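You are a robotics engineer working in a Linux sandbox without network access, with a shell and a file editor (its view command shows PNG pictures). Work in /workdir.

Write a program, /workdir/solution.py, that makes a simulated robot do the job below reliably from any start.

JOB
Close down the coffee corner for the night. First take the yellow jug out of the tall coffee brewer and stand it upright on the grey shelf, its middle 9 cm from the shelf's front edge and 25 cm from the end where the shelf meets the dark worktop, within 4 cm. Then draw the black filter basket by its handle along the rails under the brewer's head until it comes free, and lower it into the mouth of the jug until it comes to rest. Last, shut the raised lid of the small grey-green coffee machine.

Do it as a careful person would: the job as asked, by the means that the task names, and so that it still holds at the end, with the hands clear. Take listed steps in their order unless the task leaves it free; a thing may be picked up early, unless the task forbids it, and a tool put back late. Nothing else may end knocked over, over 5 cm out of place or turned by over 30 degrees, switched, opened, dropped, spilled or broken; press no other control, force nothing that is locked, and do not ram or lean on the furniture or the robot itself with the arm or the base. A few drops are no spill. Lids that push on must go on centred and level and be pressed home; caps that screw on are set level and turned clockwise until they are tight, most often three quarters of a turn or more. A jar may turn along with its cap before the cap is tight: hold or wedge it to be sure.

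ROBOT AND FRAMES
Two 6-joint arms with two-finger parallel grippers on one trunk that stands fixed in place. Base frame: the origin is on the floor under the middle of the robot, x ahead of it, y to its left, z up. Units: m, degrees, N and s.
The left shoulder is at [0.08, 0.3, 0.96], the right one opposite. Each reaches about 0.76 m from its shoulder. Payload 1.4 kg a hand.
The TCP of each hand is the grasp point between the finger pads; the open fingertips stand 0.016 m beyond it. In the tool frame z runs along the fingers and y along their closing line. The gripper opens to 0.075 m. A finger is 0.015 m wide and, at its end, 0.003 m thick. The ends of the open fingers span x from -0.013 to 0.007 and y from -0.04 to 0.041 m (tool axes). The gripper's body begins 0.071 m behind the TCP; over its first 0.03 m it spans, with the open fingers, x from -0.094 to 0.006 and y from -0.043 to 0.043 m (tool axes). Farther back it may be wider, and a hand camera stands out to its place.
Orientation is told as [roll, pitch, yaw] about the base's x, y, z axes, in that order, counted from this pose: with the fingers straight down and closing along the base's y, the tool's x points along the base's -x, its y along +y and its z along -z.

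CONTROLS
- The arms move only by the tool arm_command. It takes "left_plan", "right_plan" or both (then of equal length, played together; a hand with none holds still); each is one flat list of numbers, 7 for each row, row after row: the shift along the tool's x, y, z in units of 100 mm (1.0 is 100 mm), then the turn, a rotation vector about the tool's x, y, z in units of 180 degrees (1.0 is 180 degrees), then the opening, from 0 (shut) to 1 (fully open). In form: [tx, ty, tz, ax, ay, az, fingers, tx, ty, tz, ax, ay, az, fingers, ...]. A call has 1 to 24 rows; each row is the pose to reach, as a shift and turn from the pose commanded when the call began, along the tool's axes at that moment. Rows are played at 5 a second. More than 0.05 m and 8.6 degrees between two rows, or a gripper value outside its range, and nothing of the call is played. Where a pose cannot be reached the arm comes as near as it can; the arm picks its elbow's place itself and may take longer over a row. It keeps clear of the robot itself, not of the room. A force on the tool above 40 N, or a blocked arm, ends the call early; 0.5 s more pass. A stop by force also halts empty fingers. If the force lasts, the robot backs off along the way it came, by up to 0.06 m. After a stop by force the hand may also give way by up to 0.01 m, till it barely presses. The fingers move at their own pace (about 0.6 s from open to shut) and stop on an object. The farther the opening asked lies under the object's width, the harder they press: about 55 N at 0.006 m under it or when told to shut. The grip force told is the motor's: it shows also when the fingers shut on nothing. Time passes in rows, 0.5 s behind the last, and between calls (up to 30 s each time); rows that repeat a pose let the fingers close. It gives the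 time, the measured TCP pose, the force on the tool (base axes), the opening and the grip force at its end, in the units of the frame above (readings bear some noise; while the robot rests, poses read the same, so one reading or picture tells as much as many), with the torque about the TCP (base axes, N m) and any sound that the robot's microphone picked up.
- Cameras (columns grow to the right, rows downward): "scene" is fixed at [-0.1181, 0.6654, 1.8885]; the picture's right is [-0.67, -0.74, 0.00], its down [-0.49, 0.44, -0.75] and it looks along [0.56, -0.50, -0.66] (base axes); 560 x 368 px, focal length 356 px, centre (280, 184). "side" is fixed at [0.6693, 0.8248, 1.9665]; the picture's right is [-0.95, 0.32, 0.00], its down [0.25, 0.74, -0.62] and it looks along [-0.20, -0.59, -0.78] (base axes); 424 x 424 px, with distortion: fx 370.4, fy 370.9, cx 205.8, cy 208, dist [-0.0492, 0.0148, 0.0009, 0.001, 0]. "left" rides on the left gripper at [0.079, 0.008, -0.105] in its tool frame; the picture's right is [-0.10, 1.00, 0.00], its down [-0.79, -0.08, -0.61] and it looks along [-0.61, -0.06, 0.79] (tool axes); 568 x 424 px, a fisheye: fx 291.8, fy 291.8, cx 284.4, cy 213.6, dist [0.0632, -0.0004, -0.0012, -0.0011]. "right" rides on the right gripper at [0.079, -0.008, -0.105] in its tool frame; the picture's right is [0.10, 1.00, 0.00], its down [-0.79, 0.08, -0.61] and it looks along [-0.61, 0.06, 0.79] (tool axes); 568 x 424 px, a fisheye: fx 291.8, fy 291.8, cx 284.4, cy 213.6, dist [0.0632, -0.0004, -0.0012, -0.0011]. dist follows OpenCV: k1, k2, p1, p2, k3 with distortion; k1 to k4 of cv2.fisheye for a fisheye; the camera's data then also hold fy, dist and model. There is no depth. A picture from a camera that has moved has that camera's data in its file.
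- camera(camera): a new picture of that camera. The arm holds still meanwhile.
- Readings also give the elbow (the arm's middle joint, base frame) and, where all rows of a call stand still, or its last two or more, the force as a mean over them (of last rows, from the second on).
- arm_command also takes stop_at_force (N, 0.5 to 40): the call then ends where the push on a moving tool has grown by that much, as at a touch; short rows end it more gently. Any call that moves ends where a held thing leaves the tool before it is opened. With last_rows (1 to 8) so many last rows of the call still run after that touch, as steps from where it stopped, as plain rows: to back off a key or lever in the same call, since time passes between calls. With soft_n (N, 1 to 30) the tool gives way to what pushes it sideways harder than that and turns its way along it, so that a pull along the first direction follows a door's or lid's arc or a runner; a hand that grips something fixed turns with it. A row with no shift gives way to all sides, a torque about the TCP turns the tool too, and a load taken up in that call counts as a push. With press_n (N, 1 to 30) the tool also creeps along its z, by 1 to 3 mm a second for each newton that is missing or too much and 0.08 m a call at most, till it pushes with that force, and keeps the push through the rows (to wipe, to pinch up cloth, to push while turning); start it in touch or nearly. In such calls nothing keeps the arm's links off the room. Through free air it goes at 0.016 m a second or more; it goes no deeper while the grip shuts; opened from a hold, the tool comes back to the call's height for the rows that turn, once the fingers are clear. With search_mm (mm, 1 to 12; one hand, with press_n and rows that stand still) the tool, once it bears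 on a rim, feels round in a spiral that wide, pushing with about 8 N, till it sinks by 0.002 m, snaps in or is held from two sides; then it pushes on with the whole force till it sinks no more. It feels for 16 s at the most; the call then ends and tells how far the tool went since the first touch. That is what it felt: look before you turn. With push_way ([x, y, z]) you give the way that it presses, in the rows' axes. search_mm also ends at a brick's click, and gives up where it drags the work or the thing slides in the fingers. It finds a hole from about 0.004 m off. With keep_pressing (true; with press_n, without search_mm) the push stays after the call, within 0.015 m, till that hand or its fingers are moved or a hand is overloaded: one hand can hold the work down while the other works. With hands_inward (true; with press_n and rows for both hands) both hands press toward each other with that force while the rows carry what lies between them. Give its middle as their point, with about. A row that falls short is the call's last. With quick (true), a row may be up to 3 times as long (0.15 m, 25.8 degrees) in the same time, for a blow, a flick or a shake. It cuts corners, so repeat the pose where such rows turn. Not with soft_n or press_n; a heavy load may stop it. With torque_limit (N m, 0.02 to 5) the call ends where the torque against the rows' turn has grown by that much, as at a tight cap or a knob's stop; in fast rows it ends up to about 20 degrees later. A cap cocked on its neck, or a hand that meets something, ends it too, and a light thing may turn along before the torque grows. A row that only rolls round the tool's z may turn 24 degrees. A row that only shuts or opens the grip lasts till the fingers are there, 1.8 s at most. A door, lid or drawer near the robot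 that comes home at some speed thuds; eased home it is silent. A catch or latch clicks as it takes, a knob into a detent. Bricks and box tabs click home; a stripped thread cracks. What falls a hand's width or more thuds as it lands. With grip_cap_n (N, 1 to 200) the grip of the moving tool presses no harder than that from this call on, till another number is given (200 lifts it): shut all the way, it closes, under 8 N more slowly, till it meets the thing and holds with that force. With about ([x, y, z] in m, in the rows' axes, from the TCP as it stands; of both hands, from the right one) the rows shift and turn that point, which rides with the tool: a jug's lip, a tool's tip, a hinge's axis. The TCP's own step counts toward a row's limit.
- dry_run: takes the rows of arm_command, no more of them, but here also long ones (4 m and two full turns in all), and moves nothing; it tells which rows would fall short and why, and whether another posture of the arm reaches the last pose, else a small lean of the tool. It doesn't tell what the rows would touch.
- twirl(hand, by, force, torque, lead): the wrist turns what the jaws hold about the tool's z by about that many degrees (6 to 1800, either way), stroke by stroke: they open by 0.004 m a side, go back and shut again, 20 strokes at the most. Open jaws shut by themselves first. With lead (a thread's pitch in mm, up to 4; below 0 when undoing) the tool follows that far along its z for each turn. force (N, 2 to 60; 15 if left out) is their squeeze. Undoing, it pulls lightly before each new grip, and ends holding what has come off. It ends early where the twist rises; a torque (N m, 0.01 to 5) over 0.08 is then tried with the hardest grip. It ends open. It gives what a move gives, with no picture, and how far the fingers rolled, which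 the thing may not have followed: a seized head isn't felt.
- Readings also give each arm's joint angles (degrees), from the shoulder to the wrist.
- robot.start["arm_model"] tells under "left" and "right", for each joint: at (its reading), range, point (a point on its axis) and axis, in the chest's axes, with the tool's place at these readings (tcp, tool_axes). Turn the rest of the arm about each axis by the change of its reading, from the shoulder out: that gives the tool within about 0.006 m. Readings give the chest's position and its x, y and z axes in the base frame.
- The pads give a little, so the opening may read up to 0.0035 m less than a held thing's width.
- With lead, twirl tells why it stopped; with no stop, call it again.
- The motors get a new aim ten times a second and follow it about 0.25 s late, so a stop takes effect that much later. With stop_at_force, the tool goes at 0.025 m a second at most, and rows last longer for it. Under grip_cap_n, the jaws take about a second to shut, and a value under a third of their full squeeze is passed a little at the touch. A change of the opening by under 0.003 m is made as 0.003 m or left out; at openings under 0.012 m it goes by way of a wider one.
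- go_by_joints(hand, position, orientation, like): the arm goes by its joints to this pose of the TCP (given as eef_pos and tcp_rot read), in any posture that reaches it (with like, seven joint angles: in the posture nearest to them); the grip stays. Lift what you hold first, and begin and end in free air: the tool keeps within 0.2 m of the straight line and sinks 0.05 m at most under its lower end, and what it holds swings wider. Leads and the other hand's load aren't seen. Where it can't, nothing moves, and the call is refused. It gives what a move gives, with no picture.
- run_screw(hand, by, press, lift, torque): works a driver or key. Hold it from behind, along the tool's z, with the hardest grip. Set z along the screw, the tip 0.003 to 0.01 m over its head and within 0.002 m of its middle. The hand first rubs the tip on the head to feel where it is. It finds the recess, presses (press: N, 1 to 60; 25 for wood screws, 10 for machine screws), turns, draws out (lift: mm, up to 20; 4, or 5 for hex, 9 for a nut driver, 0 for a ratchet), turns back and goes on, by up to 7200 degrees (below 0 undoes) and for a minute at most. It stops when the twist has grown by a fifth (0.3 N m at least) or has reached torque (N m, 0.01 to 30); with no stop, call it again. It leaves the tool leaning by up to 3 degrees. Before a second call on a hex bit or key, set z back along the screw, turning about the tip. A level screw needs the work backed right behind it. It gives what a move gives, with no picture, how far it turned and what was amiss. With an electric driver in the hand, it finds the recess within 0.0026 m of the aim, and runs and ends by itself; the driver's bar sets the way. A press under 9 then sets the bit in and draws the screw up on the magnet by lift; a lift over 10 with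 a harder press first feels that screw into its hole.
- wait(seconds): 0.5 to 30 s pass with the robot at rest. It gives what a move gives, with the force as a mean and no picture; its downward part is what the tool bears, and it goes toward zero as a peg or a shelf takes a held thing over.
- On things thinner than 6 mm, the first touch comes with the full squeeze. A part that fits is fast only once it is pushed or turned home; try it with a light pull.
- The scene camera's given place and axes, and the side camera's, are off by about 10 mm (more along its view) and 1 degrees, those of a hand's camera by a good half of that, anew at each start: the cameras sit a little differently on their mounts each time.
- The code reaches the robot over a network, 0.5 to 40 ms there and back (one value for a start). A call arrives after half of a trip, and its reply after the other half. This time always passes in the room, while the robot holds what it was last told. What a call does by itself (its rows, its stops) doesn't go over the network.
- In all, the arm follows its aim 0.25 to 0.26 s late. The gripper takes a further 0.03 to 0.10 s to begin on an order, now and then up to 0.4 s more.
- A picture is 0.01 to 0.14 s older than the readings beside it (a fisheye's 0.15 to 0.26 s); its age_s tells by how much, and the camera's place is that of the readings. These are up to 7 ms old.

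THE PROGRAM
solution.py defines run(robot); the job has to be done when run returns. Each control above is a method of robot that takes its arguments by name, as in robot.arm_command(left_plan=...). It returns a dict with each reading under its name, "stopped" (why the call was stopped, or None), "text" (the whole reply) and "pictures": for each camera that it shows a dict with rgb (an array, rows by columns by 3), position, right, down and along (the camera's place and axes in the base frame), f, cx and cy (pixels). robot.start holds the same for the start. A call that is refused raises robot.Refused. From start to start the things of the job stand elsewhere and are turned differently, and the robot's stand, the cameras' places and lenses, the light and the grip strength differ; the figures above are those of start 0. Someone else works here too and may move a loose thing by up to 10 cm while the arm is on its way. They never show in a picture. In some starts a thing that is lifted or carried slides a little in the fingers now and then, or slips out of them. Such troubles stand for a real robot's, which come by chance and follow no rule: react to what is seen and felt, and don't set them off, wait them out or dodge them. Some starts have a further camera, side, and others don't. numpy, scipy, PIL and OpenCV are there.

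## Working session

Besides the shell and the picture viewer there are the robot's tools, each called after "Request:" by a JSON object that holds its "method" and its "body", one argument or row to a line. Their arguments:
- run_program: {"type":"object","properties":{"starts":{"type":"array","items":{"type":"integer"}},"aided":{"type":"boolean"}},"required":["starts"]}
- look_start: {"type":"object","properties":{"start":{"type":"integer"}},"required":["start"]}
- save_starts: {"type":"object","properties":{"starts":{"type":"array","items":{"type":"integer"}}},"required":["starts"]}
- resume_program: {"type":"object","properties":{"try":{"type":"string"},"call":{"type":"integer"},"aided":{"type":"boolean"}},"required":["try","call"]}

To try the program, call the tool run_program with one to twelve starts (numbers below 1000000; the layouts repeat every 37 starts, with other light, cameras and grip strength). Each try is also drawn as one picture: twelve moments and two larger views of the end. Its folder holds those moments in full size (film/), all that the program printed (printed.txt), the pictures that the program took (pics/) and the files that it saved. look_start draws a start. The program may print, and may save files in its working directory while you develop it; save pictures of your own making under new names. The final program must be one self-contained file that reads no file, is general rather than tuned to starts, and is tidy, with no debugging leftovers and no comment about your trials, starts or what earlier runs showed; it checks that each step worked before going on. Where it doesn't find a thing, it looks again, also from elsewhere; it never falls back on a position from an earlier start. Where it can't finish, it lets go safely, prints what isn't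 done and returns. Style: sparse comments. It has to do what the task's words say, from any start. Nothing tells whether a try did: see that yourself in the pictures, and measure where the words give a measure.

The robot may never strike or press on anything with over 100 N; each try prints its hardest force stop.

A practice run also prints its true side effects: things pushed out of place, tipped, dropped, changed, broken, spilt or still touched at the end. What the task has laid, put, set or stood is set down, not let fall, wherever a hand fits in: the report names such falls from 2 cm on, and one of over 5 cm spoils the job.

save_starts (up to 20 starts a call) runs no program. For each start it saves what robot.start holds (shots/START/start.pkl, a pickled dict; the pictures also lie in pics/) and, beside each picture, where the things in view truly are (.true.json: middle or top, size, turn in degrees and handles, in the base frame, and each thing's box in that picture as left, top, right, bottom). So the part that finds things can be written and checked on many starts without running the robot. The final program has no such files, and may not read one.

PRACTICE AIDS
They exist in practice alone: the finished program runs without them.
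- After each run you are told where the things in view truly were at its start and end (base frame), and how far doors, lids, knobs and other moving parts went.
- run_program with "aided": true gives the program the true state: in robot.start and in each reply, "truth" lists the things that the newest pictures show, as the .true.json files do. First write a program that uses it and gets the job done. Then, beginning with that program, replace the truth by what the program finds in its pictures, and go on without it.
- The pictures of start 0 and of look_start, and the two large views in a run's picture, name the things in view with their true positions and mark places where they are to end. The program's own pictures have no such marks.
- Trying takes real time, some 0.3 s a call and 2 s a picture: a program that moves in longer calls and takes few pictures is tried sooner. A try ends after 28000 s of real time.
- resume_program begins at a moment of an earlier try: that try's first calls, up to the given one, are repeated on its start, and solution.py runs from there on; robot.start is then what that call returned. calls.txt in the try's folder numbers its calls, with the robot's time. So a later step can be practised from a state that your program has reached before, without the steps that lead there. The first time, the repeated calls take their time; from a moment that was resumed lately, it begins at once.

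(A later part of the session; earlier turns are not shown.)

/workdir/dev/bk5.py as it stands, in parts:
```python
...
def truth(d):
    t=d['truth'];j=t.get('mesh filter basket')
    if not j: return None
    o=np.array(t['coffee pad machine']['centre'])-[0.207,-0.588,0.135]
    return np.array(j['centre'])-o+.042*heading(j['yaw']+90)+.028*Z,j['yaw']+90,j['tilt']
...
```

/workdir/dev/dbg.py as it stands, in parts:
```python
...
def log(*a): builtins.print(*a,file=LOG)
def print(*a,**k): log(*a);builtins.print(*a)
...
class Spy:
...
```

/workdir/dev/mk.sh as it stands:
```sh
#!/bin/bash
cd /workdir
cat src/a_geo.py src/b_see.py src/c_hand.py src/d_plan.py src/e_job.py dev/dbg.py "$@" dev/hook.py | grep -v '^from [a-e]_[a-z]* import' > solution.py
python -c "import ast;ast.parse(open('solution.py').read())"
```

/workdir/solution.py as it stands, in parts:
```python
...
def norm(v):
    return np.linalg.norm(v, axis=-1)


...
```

View /workdir/dev/m.png

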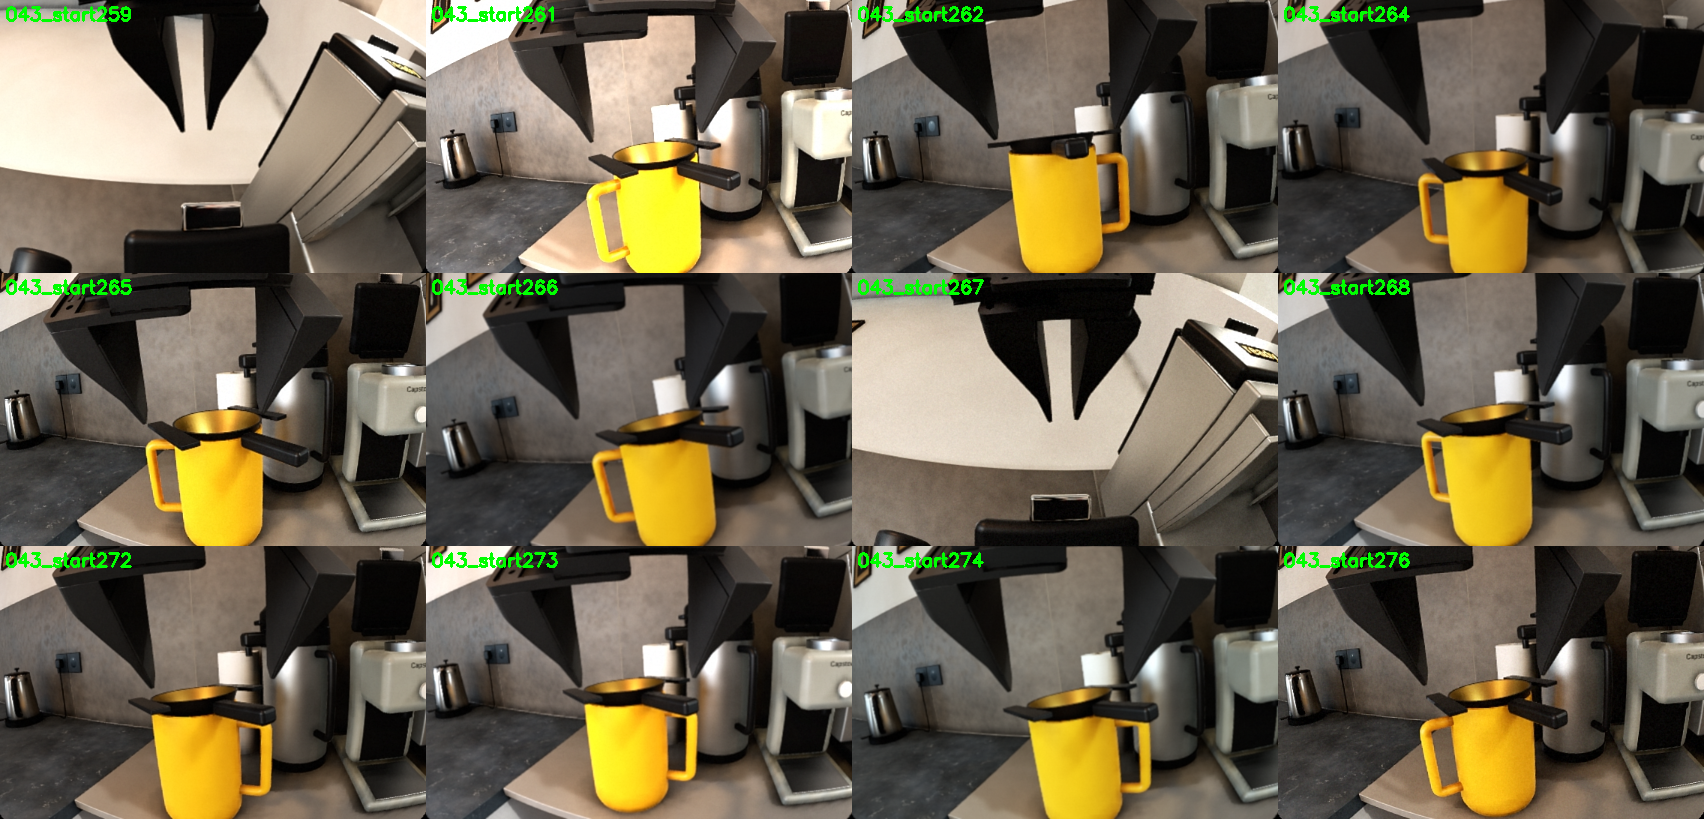

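Request:
{"method": "run_program", "body": {
  "starts": [277,279,280,281,283,284,285,287,288,289,290,293],
  "aided": false
}}

```text
start 277: the program ran to its end; ended at 249 s after 134 calls; force stops 0; side effects: none; picture: runs/044_start277/film.png
truly, at the start (base frame, m): yellow coffee jug middle [0.599, -0.176, 1.023], turned 59.0 degrees; coffee shelf top [0.55, 0.25, 0.9], turned -90.0 degrees; mesh filter basket middle [0.524, -0.185, 1.273], turned -90.0 degrees; coffee pad machine lid middle [0.637, 0.032, 1.251], turned to 60.0 degrees (shut 0.0, open 95.0); filter coffee brewer plug middle [0.51, -0.325, 1.0], turned -180.0 degrees; steel airpot middle [0.684, 0.216, 1.052], turned -152.0 degrees; coffee pad machine middle [0.647, 0.032, 1.035], turned -90.0 degrees; kitchen roll middle [0.765, 0.35, 1.027], turned -90.0 degrees
truly, at the end (base frame, m): yellow coffee jug middle [0.515, 0.387, 0.995], turned 124.0 degrees; coffee shelf top [0.55, 0.25, 0.9], turned -90.0 degrees; mesh filter basket middle [0.499, 0.328, 1.069], turned -41.0 degrees; coffee pad machine lid middle [0.6, 0.032, 1.193], turned to -0.0 degrees (shut 0.0, open 95.0); filter coffee brewer plug middle [0.51, -0.325, 1.0], turned -180.0 degrees; filter coffee brewer brew button middle [0.464, -0.247, 1.392], slid to -0.0 (shut 0.0, open 0.004); filter coffee brewer cord middle [0.525, -0.303, 0.922]
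truly, parts that move: coffee pad machine lid turns from 0 (shut) to 95 (open) degrees: 60 at the start, -0 to 60 on the way, -0 at the end; steel airpot lid turns from 0 (shut) to 105 (open) degrees: -0 at the start, -0 to -0 on the way, -0 at the end; coffee pad machine brew button slides from 0 (shut) to 4 (open) mm: -0 at the start, -0 to -0 on the way, -0 at the end; filter coffee brewer brew button slides from 0 (shut) to 4 (open) mm: -0 at the start, -0 to -0 on the way, -0 at the end; filter coffee brewer tank lid turns from 0 (shut) to 100 (open) degrees: -0 at the start, -0 to -0 on the way, -0 at the end; steel airpot pump button slides from 0 (shut) to 32 (open) mm: -0 at the start, -0 to -0 on the way, -0 at the end

start 279: the program ran to its end; ended at 176 s after 87 calls; force stops 0; side effects: none; picture: runs/044_start279/film.png
truly, at the start (base frame, m): yellow coffee jug middle [0.579, -0.113, 1.023], turned -95.0 degrees; coffee shelf top [0.55, 0.3, 0.9], turned -90.0 degrees; mesh filter basket middle [0.524, -0.135, 1.273], turned -90.0 degrees; coffee pad machine lid middle [0.637, 0.082, 1.251], turned to 60.0 degrees (shut 0.0, open 95.0); filter coffee brewer plug middle [0.51, -0.275, 1.0], turned -180.0 degrees; coffee pad machine brew button middle [0.516, 0.082, 1.1], slid to -0.0 (shut 0.0, open 0.004); steel airpot middle [0.684, 0.266, 1.052], turned -152.0 degrees; coffee pad machine middle [0.647, 0.082, 1.035], turned -90.0 degrees; kitchen roll middle [0.765, 0.4, 1.027], turned -90.0 degrees; pad machine water tank middle [0.742, 0.082, 1.038], turned -90.0 degrees
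truly, at the end (base frame, m): yellow coffee jug middle [0.529, 0.4, 0.995], turned -98.0 degrees; coffee shelf top [0.55, 0.3, 0.9], turned -90.0 degrees; mesh filter basket middle [0.486, 0.428, 1.063], turned -95.0 degrees; coffee pad machine lid middle [0.594, 0.082, 1.193], turned to -0.0 degrees (shut 0.0, open 95.0); filter coffee brewer plug middle [0.51, -0.275, 1.0], turned -180.0 degrees; filter coffee brewer cord middle [0.525, -0.253, 0.922]; filter coffee brewer brew button middle [0.464, -0.197, 1.392], slid to -0.0 (shut 0.0, open 0.004)
truly, parts that move: coffee pad machine lid turns from 0 (shut) to 95 (open) degrees: 60 at the start, -0 to 60 on the way, -0 at the end; coffee pad machine brew button slides from 0 (shut) to 4 (open) mm: -0 at the start, -0 to -0 on the way, -0 at the end; steel airpot lid turns from 0 (shut) to 105 (open) degrees: -0 at the start, -0 to -0 on the way, -0 at the end; filter coffee brewer brew button slides from 0 (shut) to 4 (open) mm: -0 at the start, -0 to -0 on the way, -0 at the end; filter coffee brewer tank lid turns from 0 (shut) to 100 (open) degrees: -0 at the start, -0 to -0 on the way, -0 at the end; steel airpot pump button slides from 0 (shut) to 32 (open) mm: -0 at the start, -0 to -0 on the way, -0 at the end

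start 280: the program ran to its end; ended at 174 s after 85 calls; force stops 0; side effects: none; picture: runs/044_start280/film.png
truly, at the start (base frame, m): yellow coffee jug middle [0.525, -0.259, 1.023], turned -96.0 degrees; coffee shelf top [0.5, 0.15, 0.9], turned -90.0 degrees; mesh filter basket middle [0.474, -0.285, 1.273], turned -90.0 degrees; coffee pad machine lid middle [0.587, -0.068, 1.251], turned to 60.0 degrees (shut 0.0, open 95.0); filter coffee brewer cord middle [0.475, -0.403, 0.922]; filter coffee brewer plug middle [0.46, -0.425, 1.0], turned -180.0 degrees; coffee pad machine brew button middle [0.466, -0.068, 1.1], slid to -0.0 (shut 0.0, open 0.004); coffee pad machine middle [0.597, -0.068, 1.035], turned -90.0 degrees; steel airpot middle [0.634, 0.116, 1.052], turned -152.0 degrees; kitchen roll middle [0.715, 0.25, 1.027], turned -90.0 degrees
truly, at the end (base frame, m): yellow coffee jug middle [0.48, 0.249, 0.995], turned -93.0 degrees; coffee shelf top [0.5, 0.15, 0.9], turned -90.0 degrees; mesh filter basket middle [0.451, 0.238, 1.069], turned -39.0 degrees; coffee pad machine lid middle [0.544, -0.068, 1.193], turned to -0.0 degrees (shut 0.0, open 95.0); filter coffee brewer plug middle [0.46, -0.425, 1.0], turned -180.0 degrees; filter coffee brewer brew button middle [0.414, -0.347, 1.392], slid to -0.0 (shut 0.0, open 0.004); filter coffee brewer cord middle [0.475, -0.403, 0.922]; coffee pad machine brew button middle [0.466, -0.068, 1.1], slid to -0.0 (shut 0.0, open 0.004); filter coffee brewer tank lid middle [0.544, -0.285, 1.453], turned to -0.0 degrees (shut 0.0, open 100.0); kitchen roll middle [0.715, 0.25, 1.027], turned -90.0 degrees
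truly, parts that move: coffee pad machine lid turns from 0 (shut) to 95 (open) degrees: 60 at the start, -0 to 60 on the way, -0 at the end; coffee pad machine brew button slides from 0 (shut) to 4 (open) mm: -0 at the start, -0 to -0 on the way, -0 at the end; steel airpot lid turns from 0 (shut) to 105 (open) degrees: -0 at the start, -0 to -0 on the way, -0 at the end; steel airpot pump button slides from 0 (shut) to 32 (open) mm: -0 at the start, -0 to -0 on the way, -0 at the end; filter coffee brewer tank lid turns from 0 (shut) to 100 (open) degrees: -0 at the start, -0 to -0 on the way, -0 at the end; filter coffee brewer brew button slides from 0 (shut) to 4 (open) mm: -0 at the start, -0 to -0 on the way, -0 at the end

start 281: the program ran to its end; ended at 207 s after 110 calls; force stops 0; side effects: none; picture: runs/044_start281/film.png
truly, at the start (base frame, m): yellow coffee jug middle [0.563, -0.221, 1.023], turned 36.0 degrees; coffee shelf top [0.55, 0.2, 0.9], turned -90.0 degrees; mesh filter basket middle [0.524, -0.235, 1.273], turned -90.0 degrees; coffee pad machine lid middle [0.637, -0.018, 1.251], turned to 60.0 degrees (shut 0.0, open 95.0); filter coffee brewer cord middle [0.525, -0.353, 0.922]; filter coffee brewer plug middle [0.51, -0.375, 1.0], turned -180.0 degrees; steel airpot middle [0.684, 0.166, 1.052], turned -152.0 degrees; kitchen roll middle [0.765, 0.3, 1.027], turned -90.0 degrees; coffee pad machine brew button middle [0.516, -0.018, 1.1], slid to -0.0 (shut 0.0, open 0.004); coffee pad machine middle [0.647, -0.018, 1.035], turned -90.0 degrees
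truly, at the end (base frame, m): yellow coffee jug middle [0.526, 0.327, 0.995], turned 111.0 degrees; coffee shelf top [0.55, 0.2, 0.9], turned -90.0 degrees; mesh filter basket middle [0.508, 0.265, 1.06], turned -34.0 degrees; coffee pad machine lid middle [0.594, -0.018, 1.193], turned to -0.0 degrees (shut 0.0, open 95.0); filter coffee brewer plug middle [0.51, -0.375, 1.0], turned -180.0 degrees; filter coffee brewer brew button middle [0.464, -0.297, 1.392], slid to -0.0 (shut 0.0, open 0.004); filter coffee brewer cord middle [0.525, -0.353, 0.922]
truly, parts that move: coffee pad machine lid turns from 0 (shut) to 95 (open) degrees: 60 at the start, -0 to 60 on the way, -0 at the end; coffee pad machine brew button slides from 0 (shut) to 4 (open) mm: -0 at the start, -0 to -0 on the way, -0 at the end; steel airpot lid turns from 0 (shut) to 105 (open) degrees: -0 at the start, -0 to -0 on the way, -0 at the end; filter coffee brewer brew button slides from 0 (shut) to 4 (open) mm: -0 at the start, -0 to -0 on the way, -0 at the end; filter coffee brewer tank lid turns from 0 (shut) to 100 (open) degrees: -0 at the start, -0 to -0 on the way, -0 at the end; steel airpot pump button slides from 0 (shut) to 32 (open) mm: -0 at the start, -0 to -0 on the way, -0 at the end

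start 283: the program ran to its end; ended at 179 s after 87 calls; force stops 0; side effects: none; picture: runs/044_start283/film.png
truly, at the start (base frame, m): yellow coffee jug middle [0.56, -0.219, 1.023], turned 87.0 degrees; coffee shelf top [0.55, 0.2, 0.9], turned -90.0 degrees; mesh filter basket middle [0.524, -0.235, 1.273], turned -90.0 degrees; coffee pad machine lid middle [0.637, -0.018, 1.251], turned to 60.0 degrees (shut 0.0, open 95.0); filter coffee brewer plug middle [0.51, -0.375, 1.0], turned -180.0 degrees; steel airpot middle [0.684, 0.166, 1.052], turned -152.0 degrees; kitchen roll middle [0.765, 0.3, 1.027], turned -90.0 degrees; coffee pad machine middle [0.647, -0.018, 1.035], turned -90.0 degrees
truly, at the end (base frame, m): yellow coffee jug middle [0.518, 0.326, 0.995], turned 73.0 degrees; mesh filter basket middle [0.484, 0.264, 1.059], turned -35.0 degrees; coffee pad machine lid middle [0.594, -0.018, 1.193], turned to -0.0 degrees (shut 0.0, open 95.0); filter coffee brewer plug middle [0.51, -0.375, 1.0], turned -180.0 degrees; filter coffee brewer brew button middle [0.464, -0.297, 1.392], slid to -0.0 (shut 0.0, open 0.004); filter coffee brewer cord middle [0.525, -0.353, 0.922]
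truly, parts that move: coffee pad machine lid turns from 0 (shut) to 95 (open) degrees: 60 at the start, -0 to 60 on the way, -0 at the end; coffee pad machine brew button slides from 0 (shut) to 4 (open) mm: -0 at the start, -0 to -0 on the way, -0 at the end; filter coffee brewer brew button slides from 0 (shut) to 4 (open) mm: -0 at the start, -0 to -0 on the way, -0 at the end; filter coffee brewer tank lid turns from 0 (shut) to 100 (open) degrees: -0 at the start, -0 to -0 on the way, -0 at the end; steel airpot lid turns from 0 (shut) to 105 (open) degrees: -0 at the start, -0 to -0 on the way, -0 at the end; steel airpot pump button slides from 0 (shut) to 32 (open) mm: -0 at the start, -0 to -0 on the way, -0 at the end; coffee drawers top drawer slides from 0 (shut) to 390 (open) mm: 0 at the start, 0 to 0 on the way, 0 at the end

start 284: the program ran to its end; ended at 303 s after 157 calls; force stops 0; side effects: none; picture: runs/044_start284/film.png
truly, at the start (base frame, m): yellow coffee jug middle [0.537, -0.228, 1.023], turned -5.0 degrees; coffee shelf top [0.55, 0.2, 0.9], turned -90.0 degrees; mesh filter basket middle [0.524, -0.235, 1.273], turned -90.0 degrees; coffee pad machine lid middle [0.637, -0.018, 1.251], turned to 60.0 degrees (shut 0.0, open 95.0); filter coffee brewer cord middle [0.525, -0.353, 0.922]; filter coffee brewer plug middle [0.51, -0.375, 1.0], turned -180.0 degrees; steel airpot middle [0.684, 0.166, 1.052], turned -152.0 degrees; kitchen roll middle [0.765, 0.3, 1.027], turned -90.0 degrees; coffee pad machine middle [0.647, -0.018, 1.035], turned -90.0 degrees
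truly, at the end (base frame, m): yellow coffee jug middle [0.51, 0.32, 0.995], turned 104.0 degrees; coffee shelf top [0.55, 0.2, 0.9], turned -90.0 degrees; mesh filter basket middle [0.488, 0.26, 1.059], turned -40.0 degrees; coffee pad machine lid middle [0.594, -0.018, 1.193], turned to -0.0 degrees (shut 0.0, open 95.0); filter coffee brewer plug middle [0.51, -0.375, 1.0], turned -180.0 degrees; filter coffee brewer brew button middle [0.464, -0.297, 1.392], slid to -0.0 (shut 0.0, open 0.004); filter coffee brewer cord middle [0.525, -0.353, 0.922]
truly, parts that move: coffee pad machine lid turns from 0 (shut) to 95 (open) degrees: 60 at the start, -0 to 60 on the way, -0 at the end; steel airpot lid turns from 0 (shut) to 105 (open) degrees: -0 at the start, -0 to -0 on the way, -0 at the end; coffee pad machine brew button slides from 0 (shut) to 4 (open) mm: -0 at the start, -0 to -0 on the way, -0 at the end; filter coffee brewer tank lid turns from 0 (shut) to 100 (open) degrees: -0 at the start, -0 to -0 on the way, -0 at the end; filter coffee brewer brew button slides from 0 (shut) to 4 (open) mm: -0 at the start, -0 to -0 on the way, -0 at the end; steel airpot pump button slides from 0 (shut) to 32 (open) mm: -0 at the start, -0 to -0 on the way, -0 at the end
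Trying again, as the jug does not seem to be where it was.

start 285: the program ran to its end; ended at 275 s after 139 calls; force stops 0; side effects: none; picture: runs/044_start285/film.png
truly, at the start (base frame, m): yellow coffee jug middle [0.54, -0.173, 1.023], turned 5.0 degrees; coffee shelf top [0.55, 0.25, 0.9], turned -90.0 degrees; mesh filter basket middle [0.524, -0.185, 1.273], turned -90.0 degrees; coffee pad machine lid middle [0.637, 0.032, 1.251], turned to 60.0 degrees (shut 0.0, open 95.0); filter coffee brewer plug middle [0.51, -0.325, 1.0], turned -180.0 degrees; steel airpot middle [0.684, 0.216, 1.052], turned -152.0 degrees; coffee pad machine middle [0.647, 0.032, 1.035], turned -90.0 degrees; kitchen roll middle [0.765, 0.35, 1.027], turned -90.0 degrees
truly, at the end (base frame, m): yellow coffee jug middle [0.522, 0.38, 0.995], turned 127.0 degrees; coffee shelf top [0.55, 0.25, 0.9], turned -90.0 degrees; mesh filter basket middle [0.513, 0.317, 1.069], turned -29.0 degrees; coffee pad machine lid middle [0.594, 0.032, 1.193], turned to -0.0 degrees (shut 0.0, open 95.0); filter coffee brewer plug middle [0.51, -0.325, 1.0], turned -180.0 degrees; filter coffee brewer brew button middle [0.464, -0.247, 1.392], slid to -0.0 (shut 0.0, open 0.004); filter coffee brewer cord middle [0.525, -0.303, 0.922]
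truly, parts that move: coffee pad machine lid turns from 0 (shut) to 95 (open) degrees: 60 at the start, -0 to 60 on the way, -0 at the end; steel airpot lid turns from 0 (shut) to 105 (open) degrees: -0 at the start, -0 to -0 on the way, -0 at the end; coffee pad machine brew button slides from 0 (shut) to 4 (open) mm: -0 at the start, -0 to -0 on the way, -0 at the end; filter coffee brewer brew button slides from 0 (shut) to 4 (open) mm: -0 at the start, -0 to -0 on the way, -0 at the end; filter coffee brewer tank lid turns from 0 (shut) to 100 (open) degrees: -0 at the start, -0 to -0 on the way, -0 at the end; steel airpot pump button slides from 0 (shut) to 32 (open) mm: -0 at the start, -0 to -0 on the way, -0 at the end; coffee drawers top drawer slides from 0 (shut) to 390 (open) mm: 0 at the start, 0 to 0 on the way, 0 at the end

start 287: the program ran to its end; ended at 220 s after 111 calls; force stops 0; side effects: none; picture: runs/044_start287/film.png
truly, at the start (base frame, m): yellow coffee jug middle [0.566, -0.206, 1.023], turned -3.0 degrees; coffee shelf top [0.55, 0.2, 0.9], turned -90.0 degrees; mesh filter basket middle [0.524, -0.235, 1.273], turned -90.0 degrees; coffee pad machine lid middle [0.637, -0.018, 1.251], turned to 60.0 degrees (shut 0.0, open 95.0); filter coffee brewer plug middle [0.51, -0.375, 1.0], turned -180.0 degrees; steel airpot middle [0.684, 0.166, 1.052], turned -152.0 degrees; kitchen roll middle [0.765, 0.3, 1.027], turned -90.0 degrees; coffee pad machine brew button middle [0.516, -0.018, 1.1], slid to -0.0 (shut 0.0, open 0.004); coffee pad machine middle [0.647, -0.018, 1.035], turned -90.0 degrees
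truly, at the end (base frame, m): yellow coffee jug middle [0.521, 0.332, 0.995], turned 127.0 degrees; coffee shelf top [0.55, 0.2, 0.9], turned -90.0 degrees; mesh filter basket middle [0.5, 0.283, 1.059], turned -53.0 degrees; coffee pad machine lid middle [0.594, -0.018, 1.193], turned to -0.0 degrees (shut 0.0, open 95.0); filter coffee brewer plug middle [0.51, -0.375, 1.0], turned -180.0 degrees; filter coffee brewer brew button middle [0.464, -0.297, 1.392], slid to -0.0 (shut 0.0, open 0.004); filter coffee brewer cord middle [0.525, -0.353, 0.922]
truly, parts that move: coffee pad machine lid turns from 0 (shut) to 95 (open) degrees: 60 at the start, -0 to 60 on the way, -0 at the end; coffee pad machine brew button slides from 0 (shut) to 4 (open) mm: -0 at the start, -0 to -0 on the way, -0 at the end; filter coffee brewer brew button slides from 0 (shut) to 4 (open) mm: -0 at the start, -0 to -0 on the way, -0 at the end; filter coffee brewer tank lid turns from 0 (shut) to 100 (open) degrees: -0 at the start, -0 to -0 on the way, -0 at the end; steel airpot lid turns from 0 (shut) to 105 (open) degrees: -0 at the start, -0 to -0 on the way, -0 at the end; steel airpot pump button slides from 0 (shut) to 32 (open) mm: -0 at the start, -0 to -0 on the way, -0 at the end; coffee drawers top drawer slides from 0 (shut) to 390 (open) mm: 0 at the start, 0 to 0 on the way, 0 at the end

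start 288: the program ran to its end; ended at 237 s after 120 calls; force stops 0; side effects: none; picture: runs/044_start288/film.png
truly, at the start (base frame, m): yellow coffee jug middle [0.561, -0.306, 1.023], turned 6.0 degrees; coffee shelf top [0.55, 0.1, 0.9], turned -90.0 degrees; mesh filter basket middle [0.524, -0.335, 1.273], turned -90.0 degrees; coffee pad machine lid middle [0.637, -0.118, 1.251], turned to 60.0 degrees (shut 0.0, open 95.0); filter coffee brewer cord middle [0.525, -0.453, 0.922]; filter coffee brewer plug middle [0.51, -0.475, 1.0], turned -180.0 degrees; coffee pad machine brew button middle [0.516, -0.118, 1.1], slid to -0.0 (shut 0.0, open 0.004); coffee pad machine middle [0.647, -0.118, 1.035], turned -90.0 degrees; kitchen roll middle [0.765, 0.2, 1.027], turned -90.0 degrees; coffee drawers top drawer middle [0.461, 0.679, 0.766], slid to 0.0 (shut 0.0, open 0.39); steel airpot middle [0.684, 0.066, 1.052], turned -152.0 degrees
truly, at the end (base frame, m): yellow coffee jug middle [0.517, 0.224, 0.995], turned 141.0 degrees; coffee shelf top [0.55, 0.1, 0.9], turned -90.0 degrees; mesh filter basket middle [0.494, 0.193, 1.06], turned -74.0 degrees; coffee pad machine lid middle [0.594, -0.118, 1.193], turned to -0.0 degrees (shut 0.0, open 95.0); filter coffee brewer plug middle [0.51, -0.475, 1.0], turned -180.0 degrees; filter coffee brewer brew button middle [0.464, -0.397, 1.392], slid to -0.0 (shut 0.0, open 0.004); filter coffee brewer cord middle [0.525, -0.453, 0.922]; coffee pad machine brew button middle [0.516, -0.118, 1.1], slid to -0.0 (shut 0.0, open 0.004)
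truly, parts that move: coffee pad machine lid turns from 0 (shut) to 95 (open) degrees: 60 at the start, -0 to 60 on the way, -0 at the end; coffee pad machine brew button slides from 0 (shut) to 4 (open) mm: -0 at the start, -0 to -0 on the way, -0 at the end; coffee drawers top drawer slides from 0 (shut) to 390 (open) mm: 0 at the start, 0 to 0 on the way, 0 at the end; filter coffee brewer brew button slides from 0 (shut) to 4 (open) mm: -0 at the start, -0 to -0 on the way, -0 at the end; filter coffee brewer tank lid turns from 0 (shut) to 100 (open) degrees: -0 at the start, -0 to -0 on the way, -0 at the end; steel airpot lid turns from 0 (shut) to 105 (open) degrees: -0 at the start, -0 to -0 on the way, -0 at the end; steel airpot pump button slides from 0 (shut) to 32 (open) mm: -0 at the start, -0 to -0 on the way, -0 at the end

start 289: the program ran to its end; ended at 166 s after 84 calls; force stops 0; side effects: none; picture: runs/044_start289/film.png
truly, at the start (base frame, m): yellow coffee jug middle [0.519, -0.27, 1.023], turned -107.0 degrees; coffee shelf top [0.5, 0.15, 0.9], turned -90.0 degrees; mesh filter basket middle [0.474, -0.285, 1.273], turned -90.0 degrees; coffee pad machine lid middle [0.587, -0.068, 1.251], turned to 60.0 degrees (shut 0.0, open 95.0); filter coffee brewer cord middle [0.475, -0.403, 0.922]; filter coffee brewer plug middle [0.46, -0.425, 1.0], turned -180.0 degrees; coffee pad machine middle [0.597, -0.068, 1.035], turned -90.0 degrees; steel airpot middle [0.634, 0.116, 1.052], turned -152.0 degrees; kitchen roll middle [0.715, 0.25, 1.027], turned -90.0 degrees
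truly, at the end (base frame, m): yellow coffee jug middle [0.48, 0.244, 0.995], turned -86.0 degrees; coffee shelf top [0.5, 0.15, 0.9], turned -90.0 degrees; mesh filter basket middle [0.444, 0.241, 1.059], turned -50.0 degrees; coffee pad machine lid middle [0.544, -0.068, 1.193], turned to -0.0 degrees (shut 0.0, open 95.0); filter coffee brewer plug middle [0.46, -0.425, 1.0], turned -180.0 degrees; filter coffee brewer brew button middle [0.414, -0.347, 1.392], slid to -0.0 (shut 0.0, open 0.004); filter coffee brewer cord middle [0.475, -0.403, 0.922]; coffee pad machine brew button middle [0.466, -0.068, 1.1], slid to -0.0 (shut 0.0, open 0.004); filter coffee brewer tank lid middle [0.544, -0.285, 1.453], turned to -0.0 degrees (shut 0.0, open 100.0); kitchen roll middle [0.715, 0.25, 1.027], turned -90.0 degrees
truly, parts that move: coffee pad machine lid turns from 0 (shut) to 95 (open) degrees: 60 at the start, -0 to 60 on the way, -0 at the end; steel airpot lid turns from 0 (shut) to 105 (open) degrees: -0 at the start, -0 to -0 on the way, -0 at the end; steel airpot pump button slides from 0 (shut) to 32 (open) mm: -0 at the start, -0 to -0 on the way, -0 at the end; coffee pad machine brew button slides from 0 (shut) to 4 (open) mm: -0 at the start, -0 to -0 on the way, -0 at the end; filter coffee brewer tank lid turns from 0 (shut) to 100 (open) degrees: -0 at the start, -0 to -0 on the way, -0 at the end; filter coffee brewer brew button slides from 0 (shut) to 4 (open) mm: -0 at the start, -0 to -0 on the way, -0 at the end

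start 290: the program ran to its end; ended at 180 s after 88 calls; force stops 0; side effects: none; picture: runs/044_start290/film.png
truly, at the start (base frame, m): yellow coffee jug middle [0.583, -0.229, 1.023], turned -113.0 degrees; coffee shelf top [0.55, 0.2, 0.9], turned -90.0 degrees; mesh filter basket middle [0.524, -0.235, 1.273], turned -90.0 degrees; coffee pad machine lid middle [0.637, -0.018, 1.251], turned to 60.0 degrees (shut 0.0, open 95.0); filter coffee brewer cord middle [0.525, -0.353, 0.922]; filter coffee brewer plug middle [0.51, -0.375, 1.0], turned -180.0 degrees; steel airpot middle [0.684, 0.166, 1.052], turned -152.0 degrees; kitchen roll middle [0.765, 0.3, 1.027], turned -90.0 degrees; coffee pad machine middle [0.647, -0.018, 1.035], turned -90.0 degrees
truly, at the end (base frame, m): yellow coffee jug middle [0.531, 0.303, 0.995], turned -92.0 degrees; coffee shelf top [0.55, 0.2, 0.9], turned -90.0 degrees; mesh filter basket middle [0.501, 0.292, 1.069], turned -40.0 degrees; coffee pad machine lid middle [0.594, -0.018, 1.193], turned to -0.0 degrees (shut 0.0, open 95.0); filter coffee brewer plug middle [0.51, -0.375, 1.0], turned -180.0 degrees; filter coffee brewer brew button middle [0.464, -0.297, 1.392], slid to -0.0 (shut 0.0, open 0.004); filter coffee brewer cord middle [0.525, -0.353, 0.922]
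truly, parts that move: coffee pad machine lid turns from 0 (shut) to 95 (open) degrees: 60 at the start, -0 to 60 on the way, -0 at the end; steel airpot lid turns from 0 (shut) to 105 (open) degrees: -0 at the start, -0 to -0 on the way, -0 at the end; coffee pad machine brew button slides from 0 (shut) to 4 (open) mm: -0 at the start, -0 to -0 on the way, -0 at the end; filter coffee brewer brew button slides from 0 (shut) to 4 (open) mm: -0 at the start, -0 to -0 on the way, -0 at the end; filter coffee brewer tank lid turns from 0 (shut) to 100 (open) degrees: -0 at the start, -0 to -0 on the way, -0 at the end; steel airpot pump button slides from 0 (shut) to 32 (open) mm: -0 at the start, -0 to -0 on the way, -0 at the end

start 293: the program ran to its end; ended at 291 s after 148 calls; force stops 0; side effects: none; picture: runs/044_start293/film.png
truly, at the start (base frame, m): yellow coffee jug middle [0.575, -0.214, 1.023], turned -28.0 degrees; coffee shelf top [0.55, 0.2, 0.9], turned -90.0 degrees; mesh filter basket middle [0.524, -0.235, 1.273], turned -90.0 degrees; coffee pad machine lid middle [0.637, -0.018, 1.251], turned to 60.0 degrees (shut 0.0, open 95.0); filter coffee brewer cord middle [0.525, -0.353, 0.922]; filter coffee brewer plug middle [0.51, -0.375, 1.0], turned -180.0 degrees; steel airpot middle [0.684, 0.166, 1.052], turned -152.0 degrees; kitchen roll middle [0.765, 0.3, 1.027], turned -90.0 degrees; coffee pad machine brew button middle [0.516, -0.018, 1.1], slid to -0.0 (shut 0.0, open 0.004); coffee pad machine middle [0.647, -0.018, 1.035], turned -90.0 degrees
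truly, at the end (base frame, m): yellow coffee jug middle [0.53, 0.319, 0.995], turned 101.0 degrees; coffee shelf top [0.55, 0.2, 0.9], turned -90.0 degrees; mesh filter basket middle [0.503, 0.261, 1.06], turned -44.0 degrees; coffee pad machine lid middle [0.594, -0.018, 1.193], turned to -0.0 degrees (shut 0.0, open 95.0); filter coffee brewer plug middle [0.51, -0.375, 1.0], turned -180.0 degrees; filter coffee brewer brew button middle [0.464, -0.297, 1.392], slid to -0.0 (shut 0.0, open 0.004); filter coffee brewer cord middle [0.525, -0.353, 0.922]
truly, parts that move: coffee pad machine lid turns from 0 (shut) to 95 (open) degrees: 60 at the start, -0 to 60 on the way, -0 at the end; coffee pad machine brew button slides from 0 (shut) to 4 (open) mm: -0 at the start, -0 to -0 on the way, -0 at the end; steel airpot lid turns from 0 (shut) to 105 (open) degrees: -0 at the start, -0 to -0 on the way, -0 at the end; filter coffee brewer tank lid turns from 0 (shut) to 100 (open) degrees: -0 at the start, -0 to -0 on the way, -0 at the end; filter coffee brewer brew button slides from 0 (shut) to 4 (open) mm: -0 at the start, -0 to -0 on the way, -0 at the end; steel airpot pump button slides from 0 (shut) to 32 (open) mm: -0 at the start, -0 to -0 on the way, -0 at the end; coffee drawers top drawer slides from 0 (shut) to 390 (open) mm: 0 at the start, 0 to 0 on the way, 0 at the end
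```

```bash
cd /workdir; cp solution.py dev/final_044.py; cat > dev/p11.py <<'EOF'
_note=Spy.note
def _n2(s,r):
    for t in r.get('truth',None) or []:
        if t['name'] in('coffee pad machine','coffee pad machine brew button','pad machine water tank') and t['name'] in s.truth:
            d=np.array(t['centre'])-s.truth[t['name']]['centre']
            if norm(d)>0.0005: print('  MOVED',s.n+1,t['name'],d,t.get('yaw'),'t',r.get('time_s'))
        if t['name'] in('coffee pad machine','coffee pad machine lid'): log('  seen',s.n+1,t['name'],t['centre'])
    _note(s,r)
Spy.note=_n2
EOF
dev/mk.sh dev/p11.py; cat runs/042_start240/printed.txt; cat runs/042_start212/printed.txt
```

```text
SURVEY [ 0.09  -0.776] 2 
PLAN right rim az,dip [-38.5  20. ] roll 0.0 G [-0.033 -0.052  0.184] -> yaw 58
SURVEY [ 0.063 -0.794] 57 
PLAN right loop az,dip [-13.   0.] roll 0.0 G [0.107 0.006 0.125] -> yaw 134
SURVEY [ 0.07  -0.799] 136 
PLAN right loop az,dip [16.5 10. ] roll 0.0 G [ 0.106 -0.005  0.124] -> yaw -164
SURVEY [ 0.109 -0.247] -168 
PLAN right handle az,dip [ 0. -5.] roll 0.0 G [-0.119  0.    -0.002] -> yaw 50
SURVEY [ 0.093 -0.252] 27 
F 12 True [ 2. -1.  4.] [15. -6.]cat: runs/042_start240/printed.txt: No such file or directory
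```

Request:
{"method": "run_program", "body": {
  "starts": [277,212],
  "aided": true
}}

```text
start 277: the program ran to its end; ended at 211 s after 107 calls; force stops 0; side effects: none; picture: runs/045_start277/film.png
truly, at the start (base frame, m): yellow coffee jug middle [0.599, -0.176, 1.023], turned 59.0 degrees; coffee shelf top [0.55, 0.25, 0.9], turned -90.0 degrees; mesh filter basket middle [0.524, -0.185, 1.273], turned -90.0 degrees; coffee pad machine lid middle [0.637, 0.032, 1.251], turned to 60.0 degrees (shut 0.0, open 95.0); filter coffee brewer plug middle [0.51, -0.325, 1.0], turned -180.0 degrees; steel airpot middle [0.684, 0.216, 1.052], turned -152.0 degrees; coffee pad machine middle [0.647, 0.032, 1.035], turned -90.0 degrees; kitchen roll middle [0.765, 0.35, 1.027], turned -90.0 degrees
truly, at the end (base frame, m): yellow coffee jug middle [0.53, 0.382, 0.995], turned 58.0 degrees; coffee shelf top [0.55, 0.25, 0.9], turned -90.0 degrees; mesh filter basket middle [0.485, 0.322, 1.069], turned -42.0 degrees; coffee pad machine lid middle [0.594, 0.032, 1.193], turned to -0.0 degrees (shut 0.0, open 95.0); filter coffee brewer plug middle [0.51, -0.325, 1.0], turned -180.0 degrees; filter coffee brewer brew button middle [0.464, -0.247, 1.392], slid to -0.0 (shut 0.0, open 0.004); filter coffee brewer cord middle [0.525, -0.303, 0.922]
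truly, parts that move: coffee pad machine lid turns from 0 (shut) to 95 (open) degrees: 60 at the start, -0 to 60 on the way, -0 at the end; steel airpot lid turns from 0 (shut) to 105 (open) degrees: -0 at the start, -0 to -0 on the way, -0 at the end; coffee pad machine brew button slides from 0 (shut) to 4 (open) mm: -0 at the start, -0 to -0 on the way, -0 at the end; filter coffee brewer brew button slides from 0 (shut) to 4 (open) mm: -0 at the start, -0 to -0 on the way, -0 at the end; filter coffee brewer tank lid turns from 0 (shut) to 100 (open) degrees: -0 at the start, -0 to -0 on the way, -0 at the end; steel airpot pump button slides from 0 (shut) to 32 (open) mm: -0 at the start, -0 to -0 on the way, -0 at the end; coffee drawers top drawer slides from 0 (shut) to 390 (open) mm: 0 at the start, 0 to 0 on the way, 0 at the end
SURVEY [ 0.144 -0.817] 58 truth [ 0.146 -0.818  0.028] yaw 59.0 tilt 0
PLAN right rim az,dip [-1.5 15. ] roll 0.0 G [-0.049 -0.038  0.187] -> yaw 75
SURVEY [ 0.064 -0.8  ] 70 truth [ 0.065 -0.801  0.028] yaw 71.0 tilt 0
PLAN left loop az,dip [-9.5  0. ] roll 0.0 G [ 0.11  -0.006  0.125] -> yaw 70
SURVEY [ 0.077 -0.261] 58 truth [ 0.076 -0.26   0.   ] yaw 58.0 tilt 0
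PLAN right handle az,dip [  0. -10.] roll 0.0 G [-0.119  0.    -0.002] -> yaw 50
SURVEY [ 0.077 -0.261] 58 truth [ 0.076 -0.26   0.   ] yaw 58.0 tilt 0
  MOVED 104 coffee pad machine [0.001 0.    0.   ] -90.0 t 203.4
F 20 True [3. 1. 3.] [-25.  -6.]

start 212: the program ran to its end; ended at 276 s after 143 calls; force stops 0; side effects: none; picture: runs/045_start212/film.png
truly, at the start (base frame, m): yellow coffee jug middle [0.557, -0.206, 1.023], turned 1.0 degrees; coffee shelf top [0.55, 0.2, 0.9], turned -90.0 degrees; mesh filter basket middle [0.524, -0.235, 1.273], turned -90.0 degrees; coffee pad machine lid middle [0.637, -0.018, 1.251], turned to 60.0 degrees (shut 0.0, open 95.0); filter coffee brewer cord middle [0.525, -0.353, 0.922]; filter coffee brewer plug middle [0.51, -0.375, 1.0], turned -180.0 degrees; steel airpot middle [0.684, 0.166, 1.052], turned -152.0 degrees; kitchen roll middle [0.765, 0.3, 1.027], turned -90.0 degrees; coffee pad machine brew button middle [0.516, -0.018, 1.1], slid to -0.0 (shut 0.0, open 0.004); coffee pad machine middle [0.647, -0.018, 1.035], turned -90.0 degrees
truly, at the end (base frame, m): yellow coffee jug middle [0.524, 0.323, 0.995], turned -178.0 degrees; coffee shelf top [0.55, 0.2, 0.9], turned -90.0 degrees; mesh filter basket middle [0.524, 0.287, 1.06], turned -35.0 degrees; coffee pad machine lid middle [0.6, -0.014, 1.193], turned to -0.0 degrees (shut 0.0, open 95.0); filter coffee brewer plug middle [0.51, -0.375, 1.0], turned -180.0 degrees; filter coffee brewer brew button middle [0.464, -0.297, 1.392], slid to -0.0 (shut 0.0, open 0.004); filter coffee brewer cord middle [0.525, -0.353, 0.922]
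truly, parts that move: coffee pad machine lid turns from 0 (shut) to 95 (open) degrees: 60 at the start, -0 to 60 on the way, -0 at the end; coffee pad machine brew button slides from 0 (shut) to 4 (open) mm: -0 at the start, -0 to -0 on the way, -0 at the end; steel airpot lid turns from 0 (shut) to 105 (open) degrees: -0 at the start, -0 to -0 on the way, -0 at the end; filter coffee brewer brew button slides from 0 (shut) to 4 (open) mm: -0 at the start, -0 to -0 on the way, -0 at the end; filter coffee brewer tank lid turns from 0 (shut) to 100 (open) degrees: -0 at the start, -0 to -0 on the way, -0 at the end; steel airpot pump button slides from 0 (shut) to 32 (open) mm: -0 at the start, -0 to -0 on the way, -0 at the end
SURVEY [ 0.09  -0.776] 2 truth [ 0.091 -0.776  0.028] yaw 1.0 tilt 0
PLAN right rim az,dip [-38.5  20. ] roll 0.0 G [-0.033 -0.052  0.184] -> yaw 58
SURVEY [ 0.069 -0.794] 60 truth [ 0.07  -0.794  0.028] yaw 58.0 tilt 0
PLAN right loop az,dip [-10.   0.] roll 0.0 G [0.107 0.006 0.125] -> yaw 127
  MOVED 47 coffee pad machine brew button [0.002 0.001 0.   ] None t 86.5
  MOVED 47 coffee pad machine [0.003 0.001 0.   ] -90.0 t 86.5
  MOVED 47 pad machine water tank [0.002 0.001 0.   ] -90.0 t 86.5
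  MOVED 48 coffee pad machine brew button [0.004 0.003 0.   ] None t 87.7
  MOVED 48 coffee pad machine [0.004 0.003 0.   ] -90.0 t 87.7
  MOVED 48 pad machine water tank [0.004 0.002 0.   ] -90.0 t 87.7
  MOVED 49 coffee pad machine brew button [0.    0.001 0.   ] None t 88.8
SURVEY [ 0.066 -0.803] 129 truth [ 0.063 -0.804  0.028] yaw 128.0 tilt 0
PLAN right loop az,dip [9. 0.] roll 0.0 G [ 0.106 -0.005  0.125] -> yaw -174
SURVEY [ 0.108 -0.248] -177 truth [ 0.104 -0.25   0.   ] yaw -177.0 tilt 0
PLAN right handle az,dip [ 0. -5.] roll 0.0 G [-0.119  0.    -0.002] -> yaw 50
SURVEY [ 0.11  -0.249] -178 truth [ 0.103 -0.25   0.   ] yaw -178.0 tilt 0
F 12 True [ 2. -1.  4.] [15. -6.]
```

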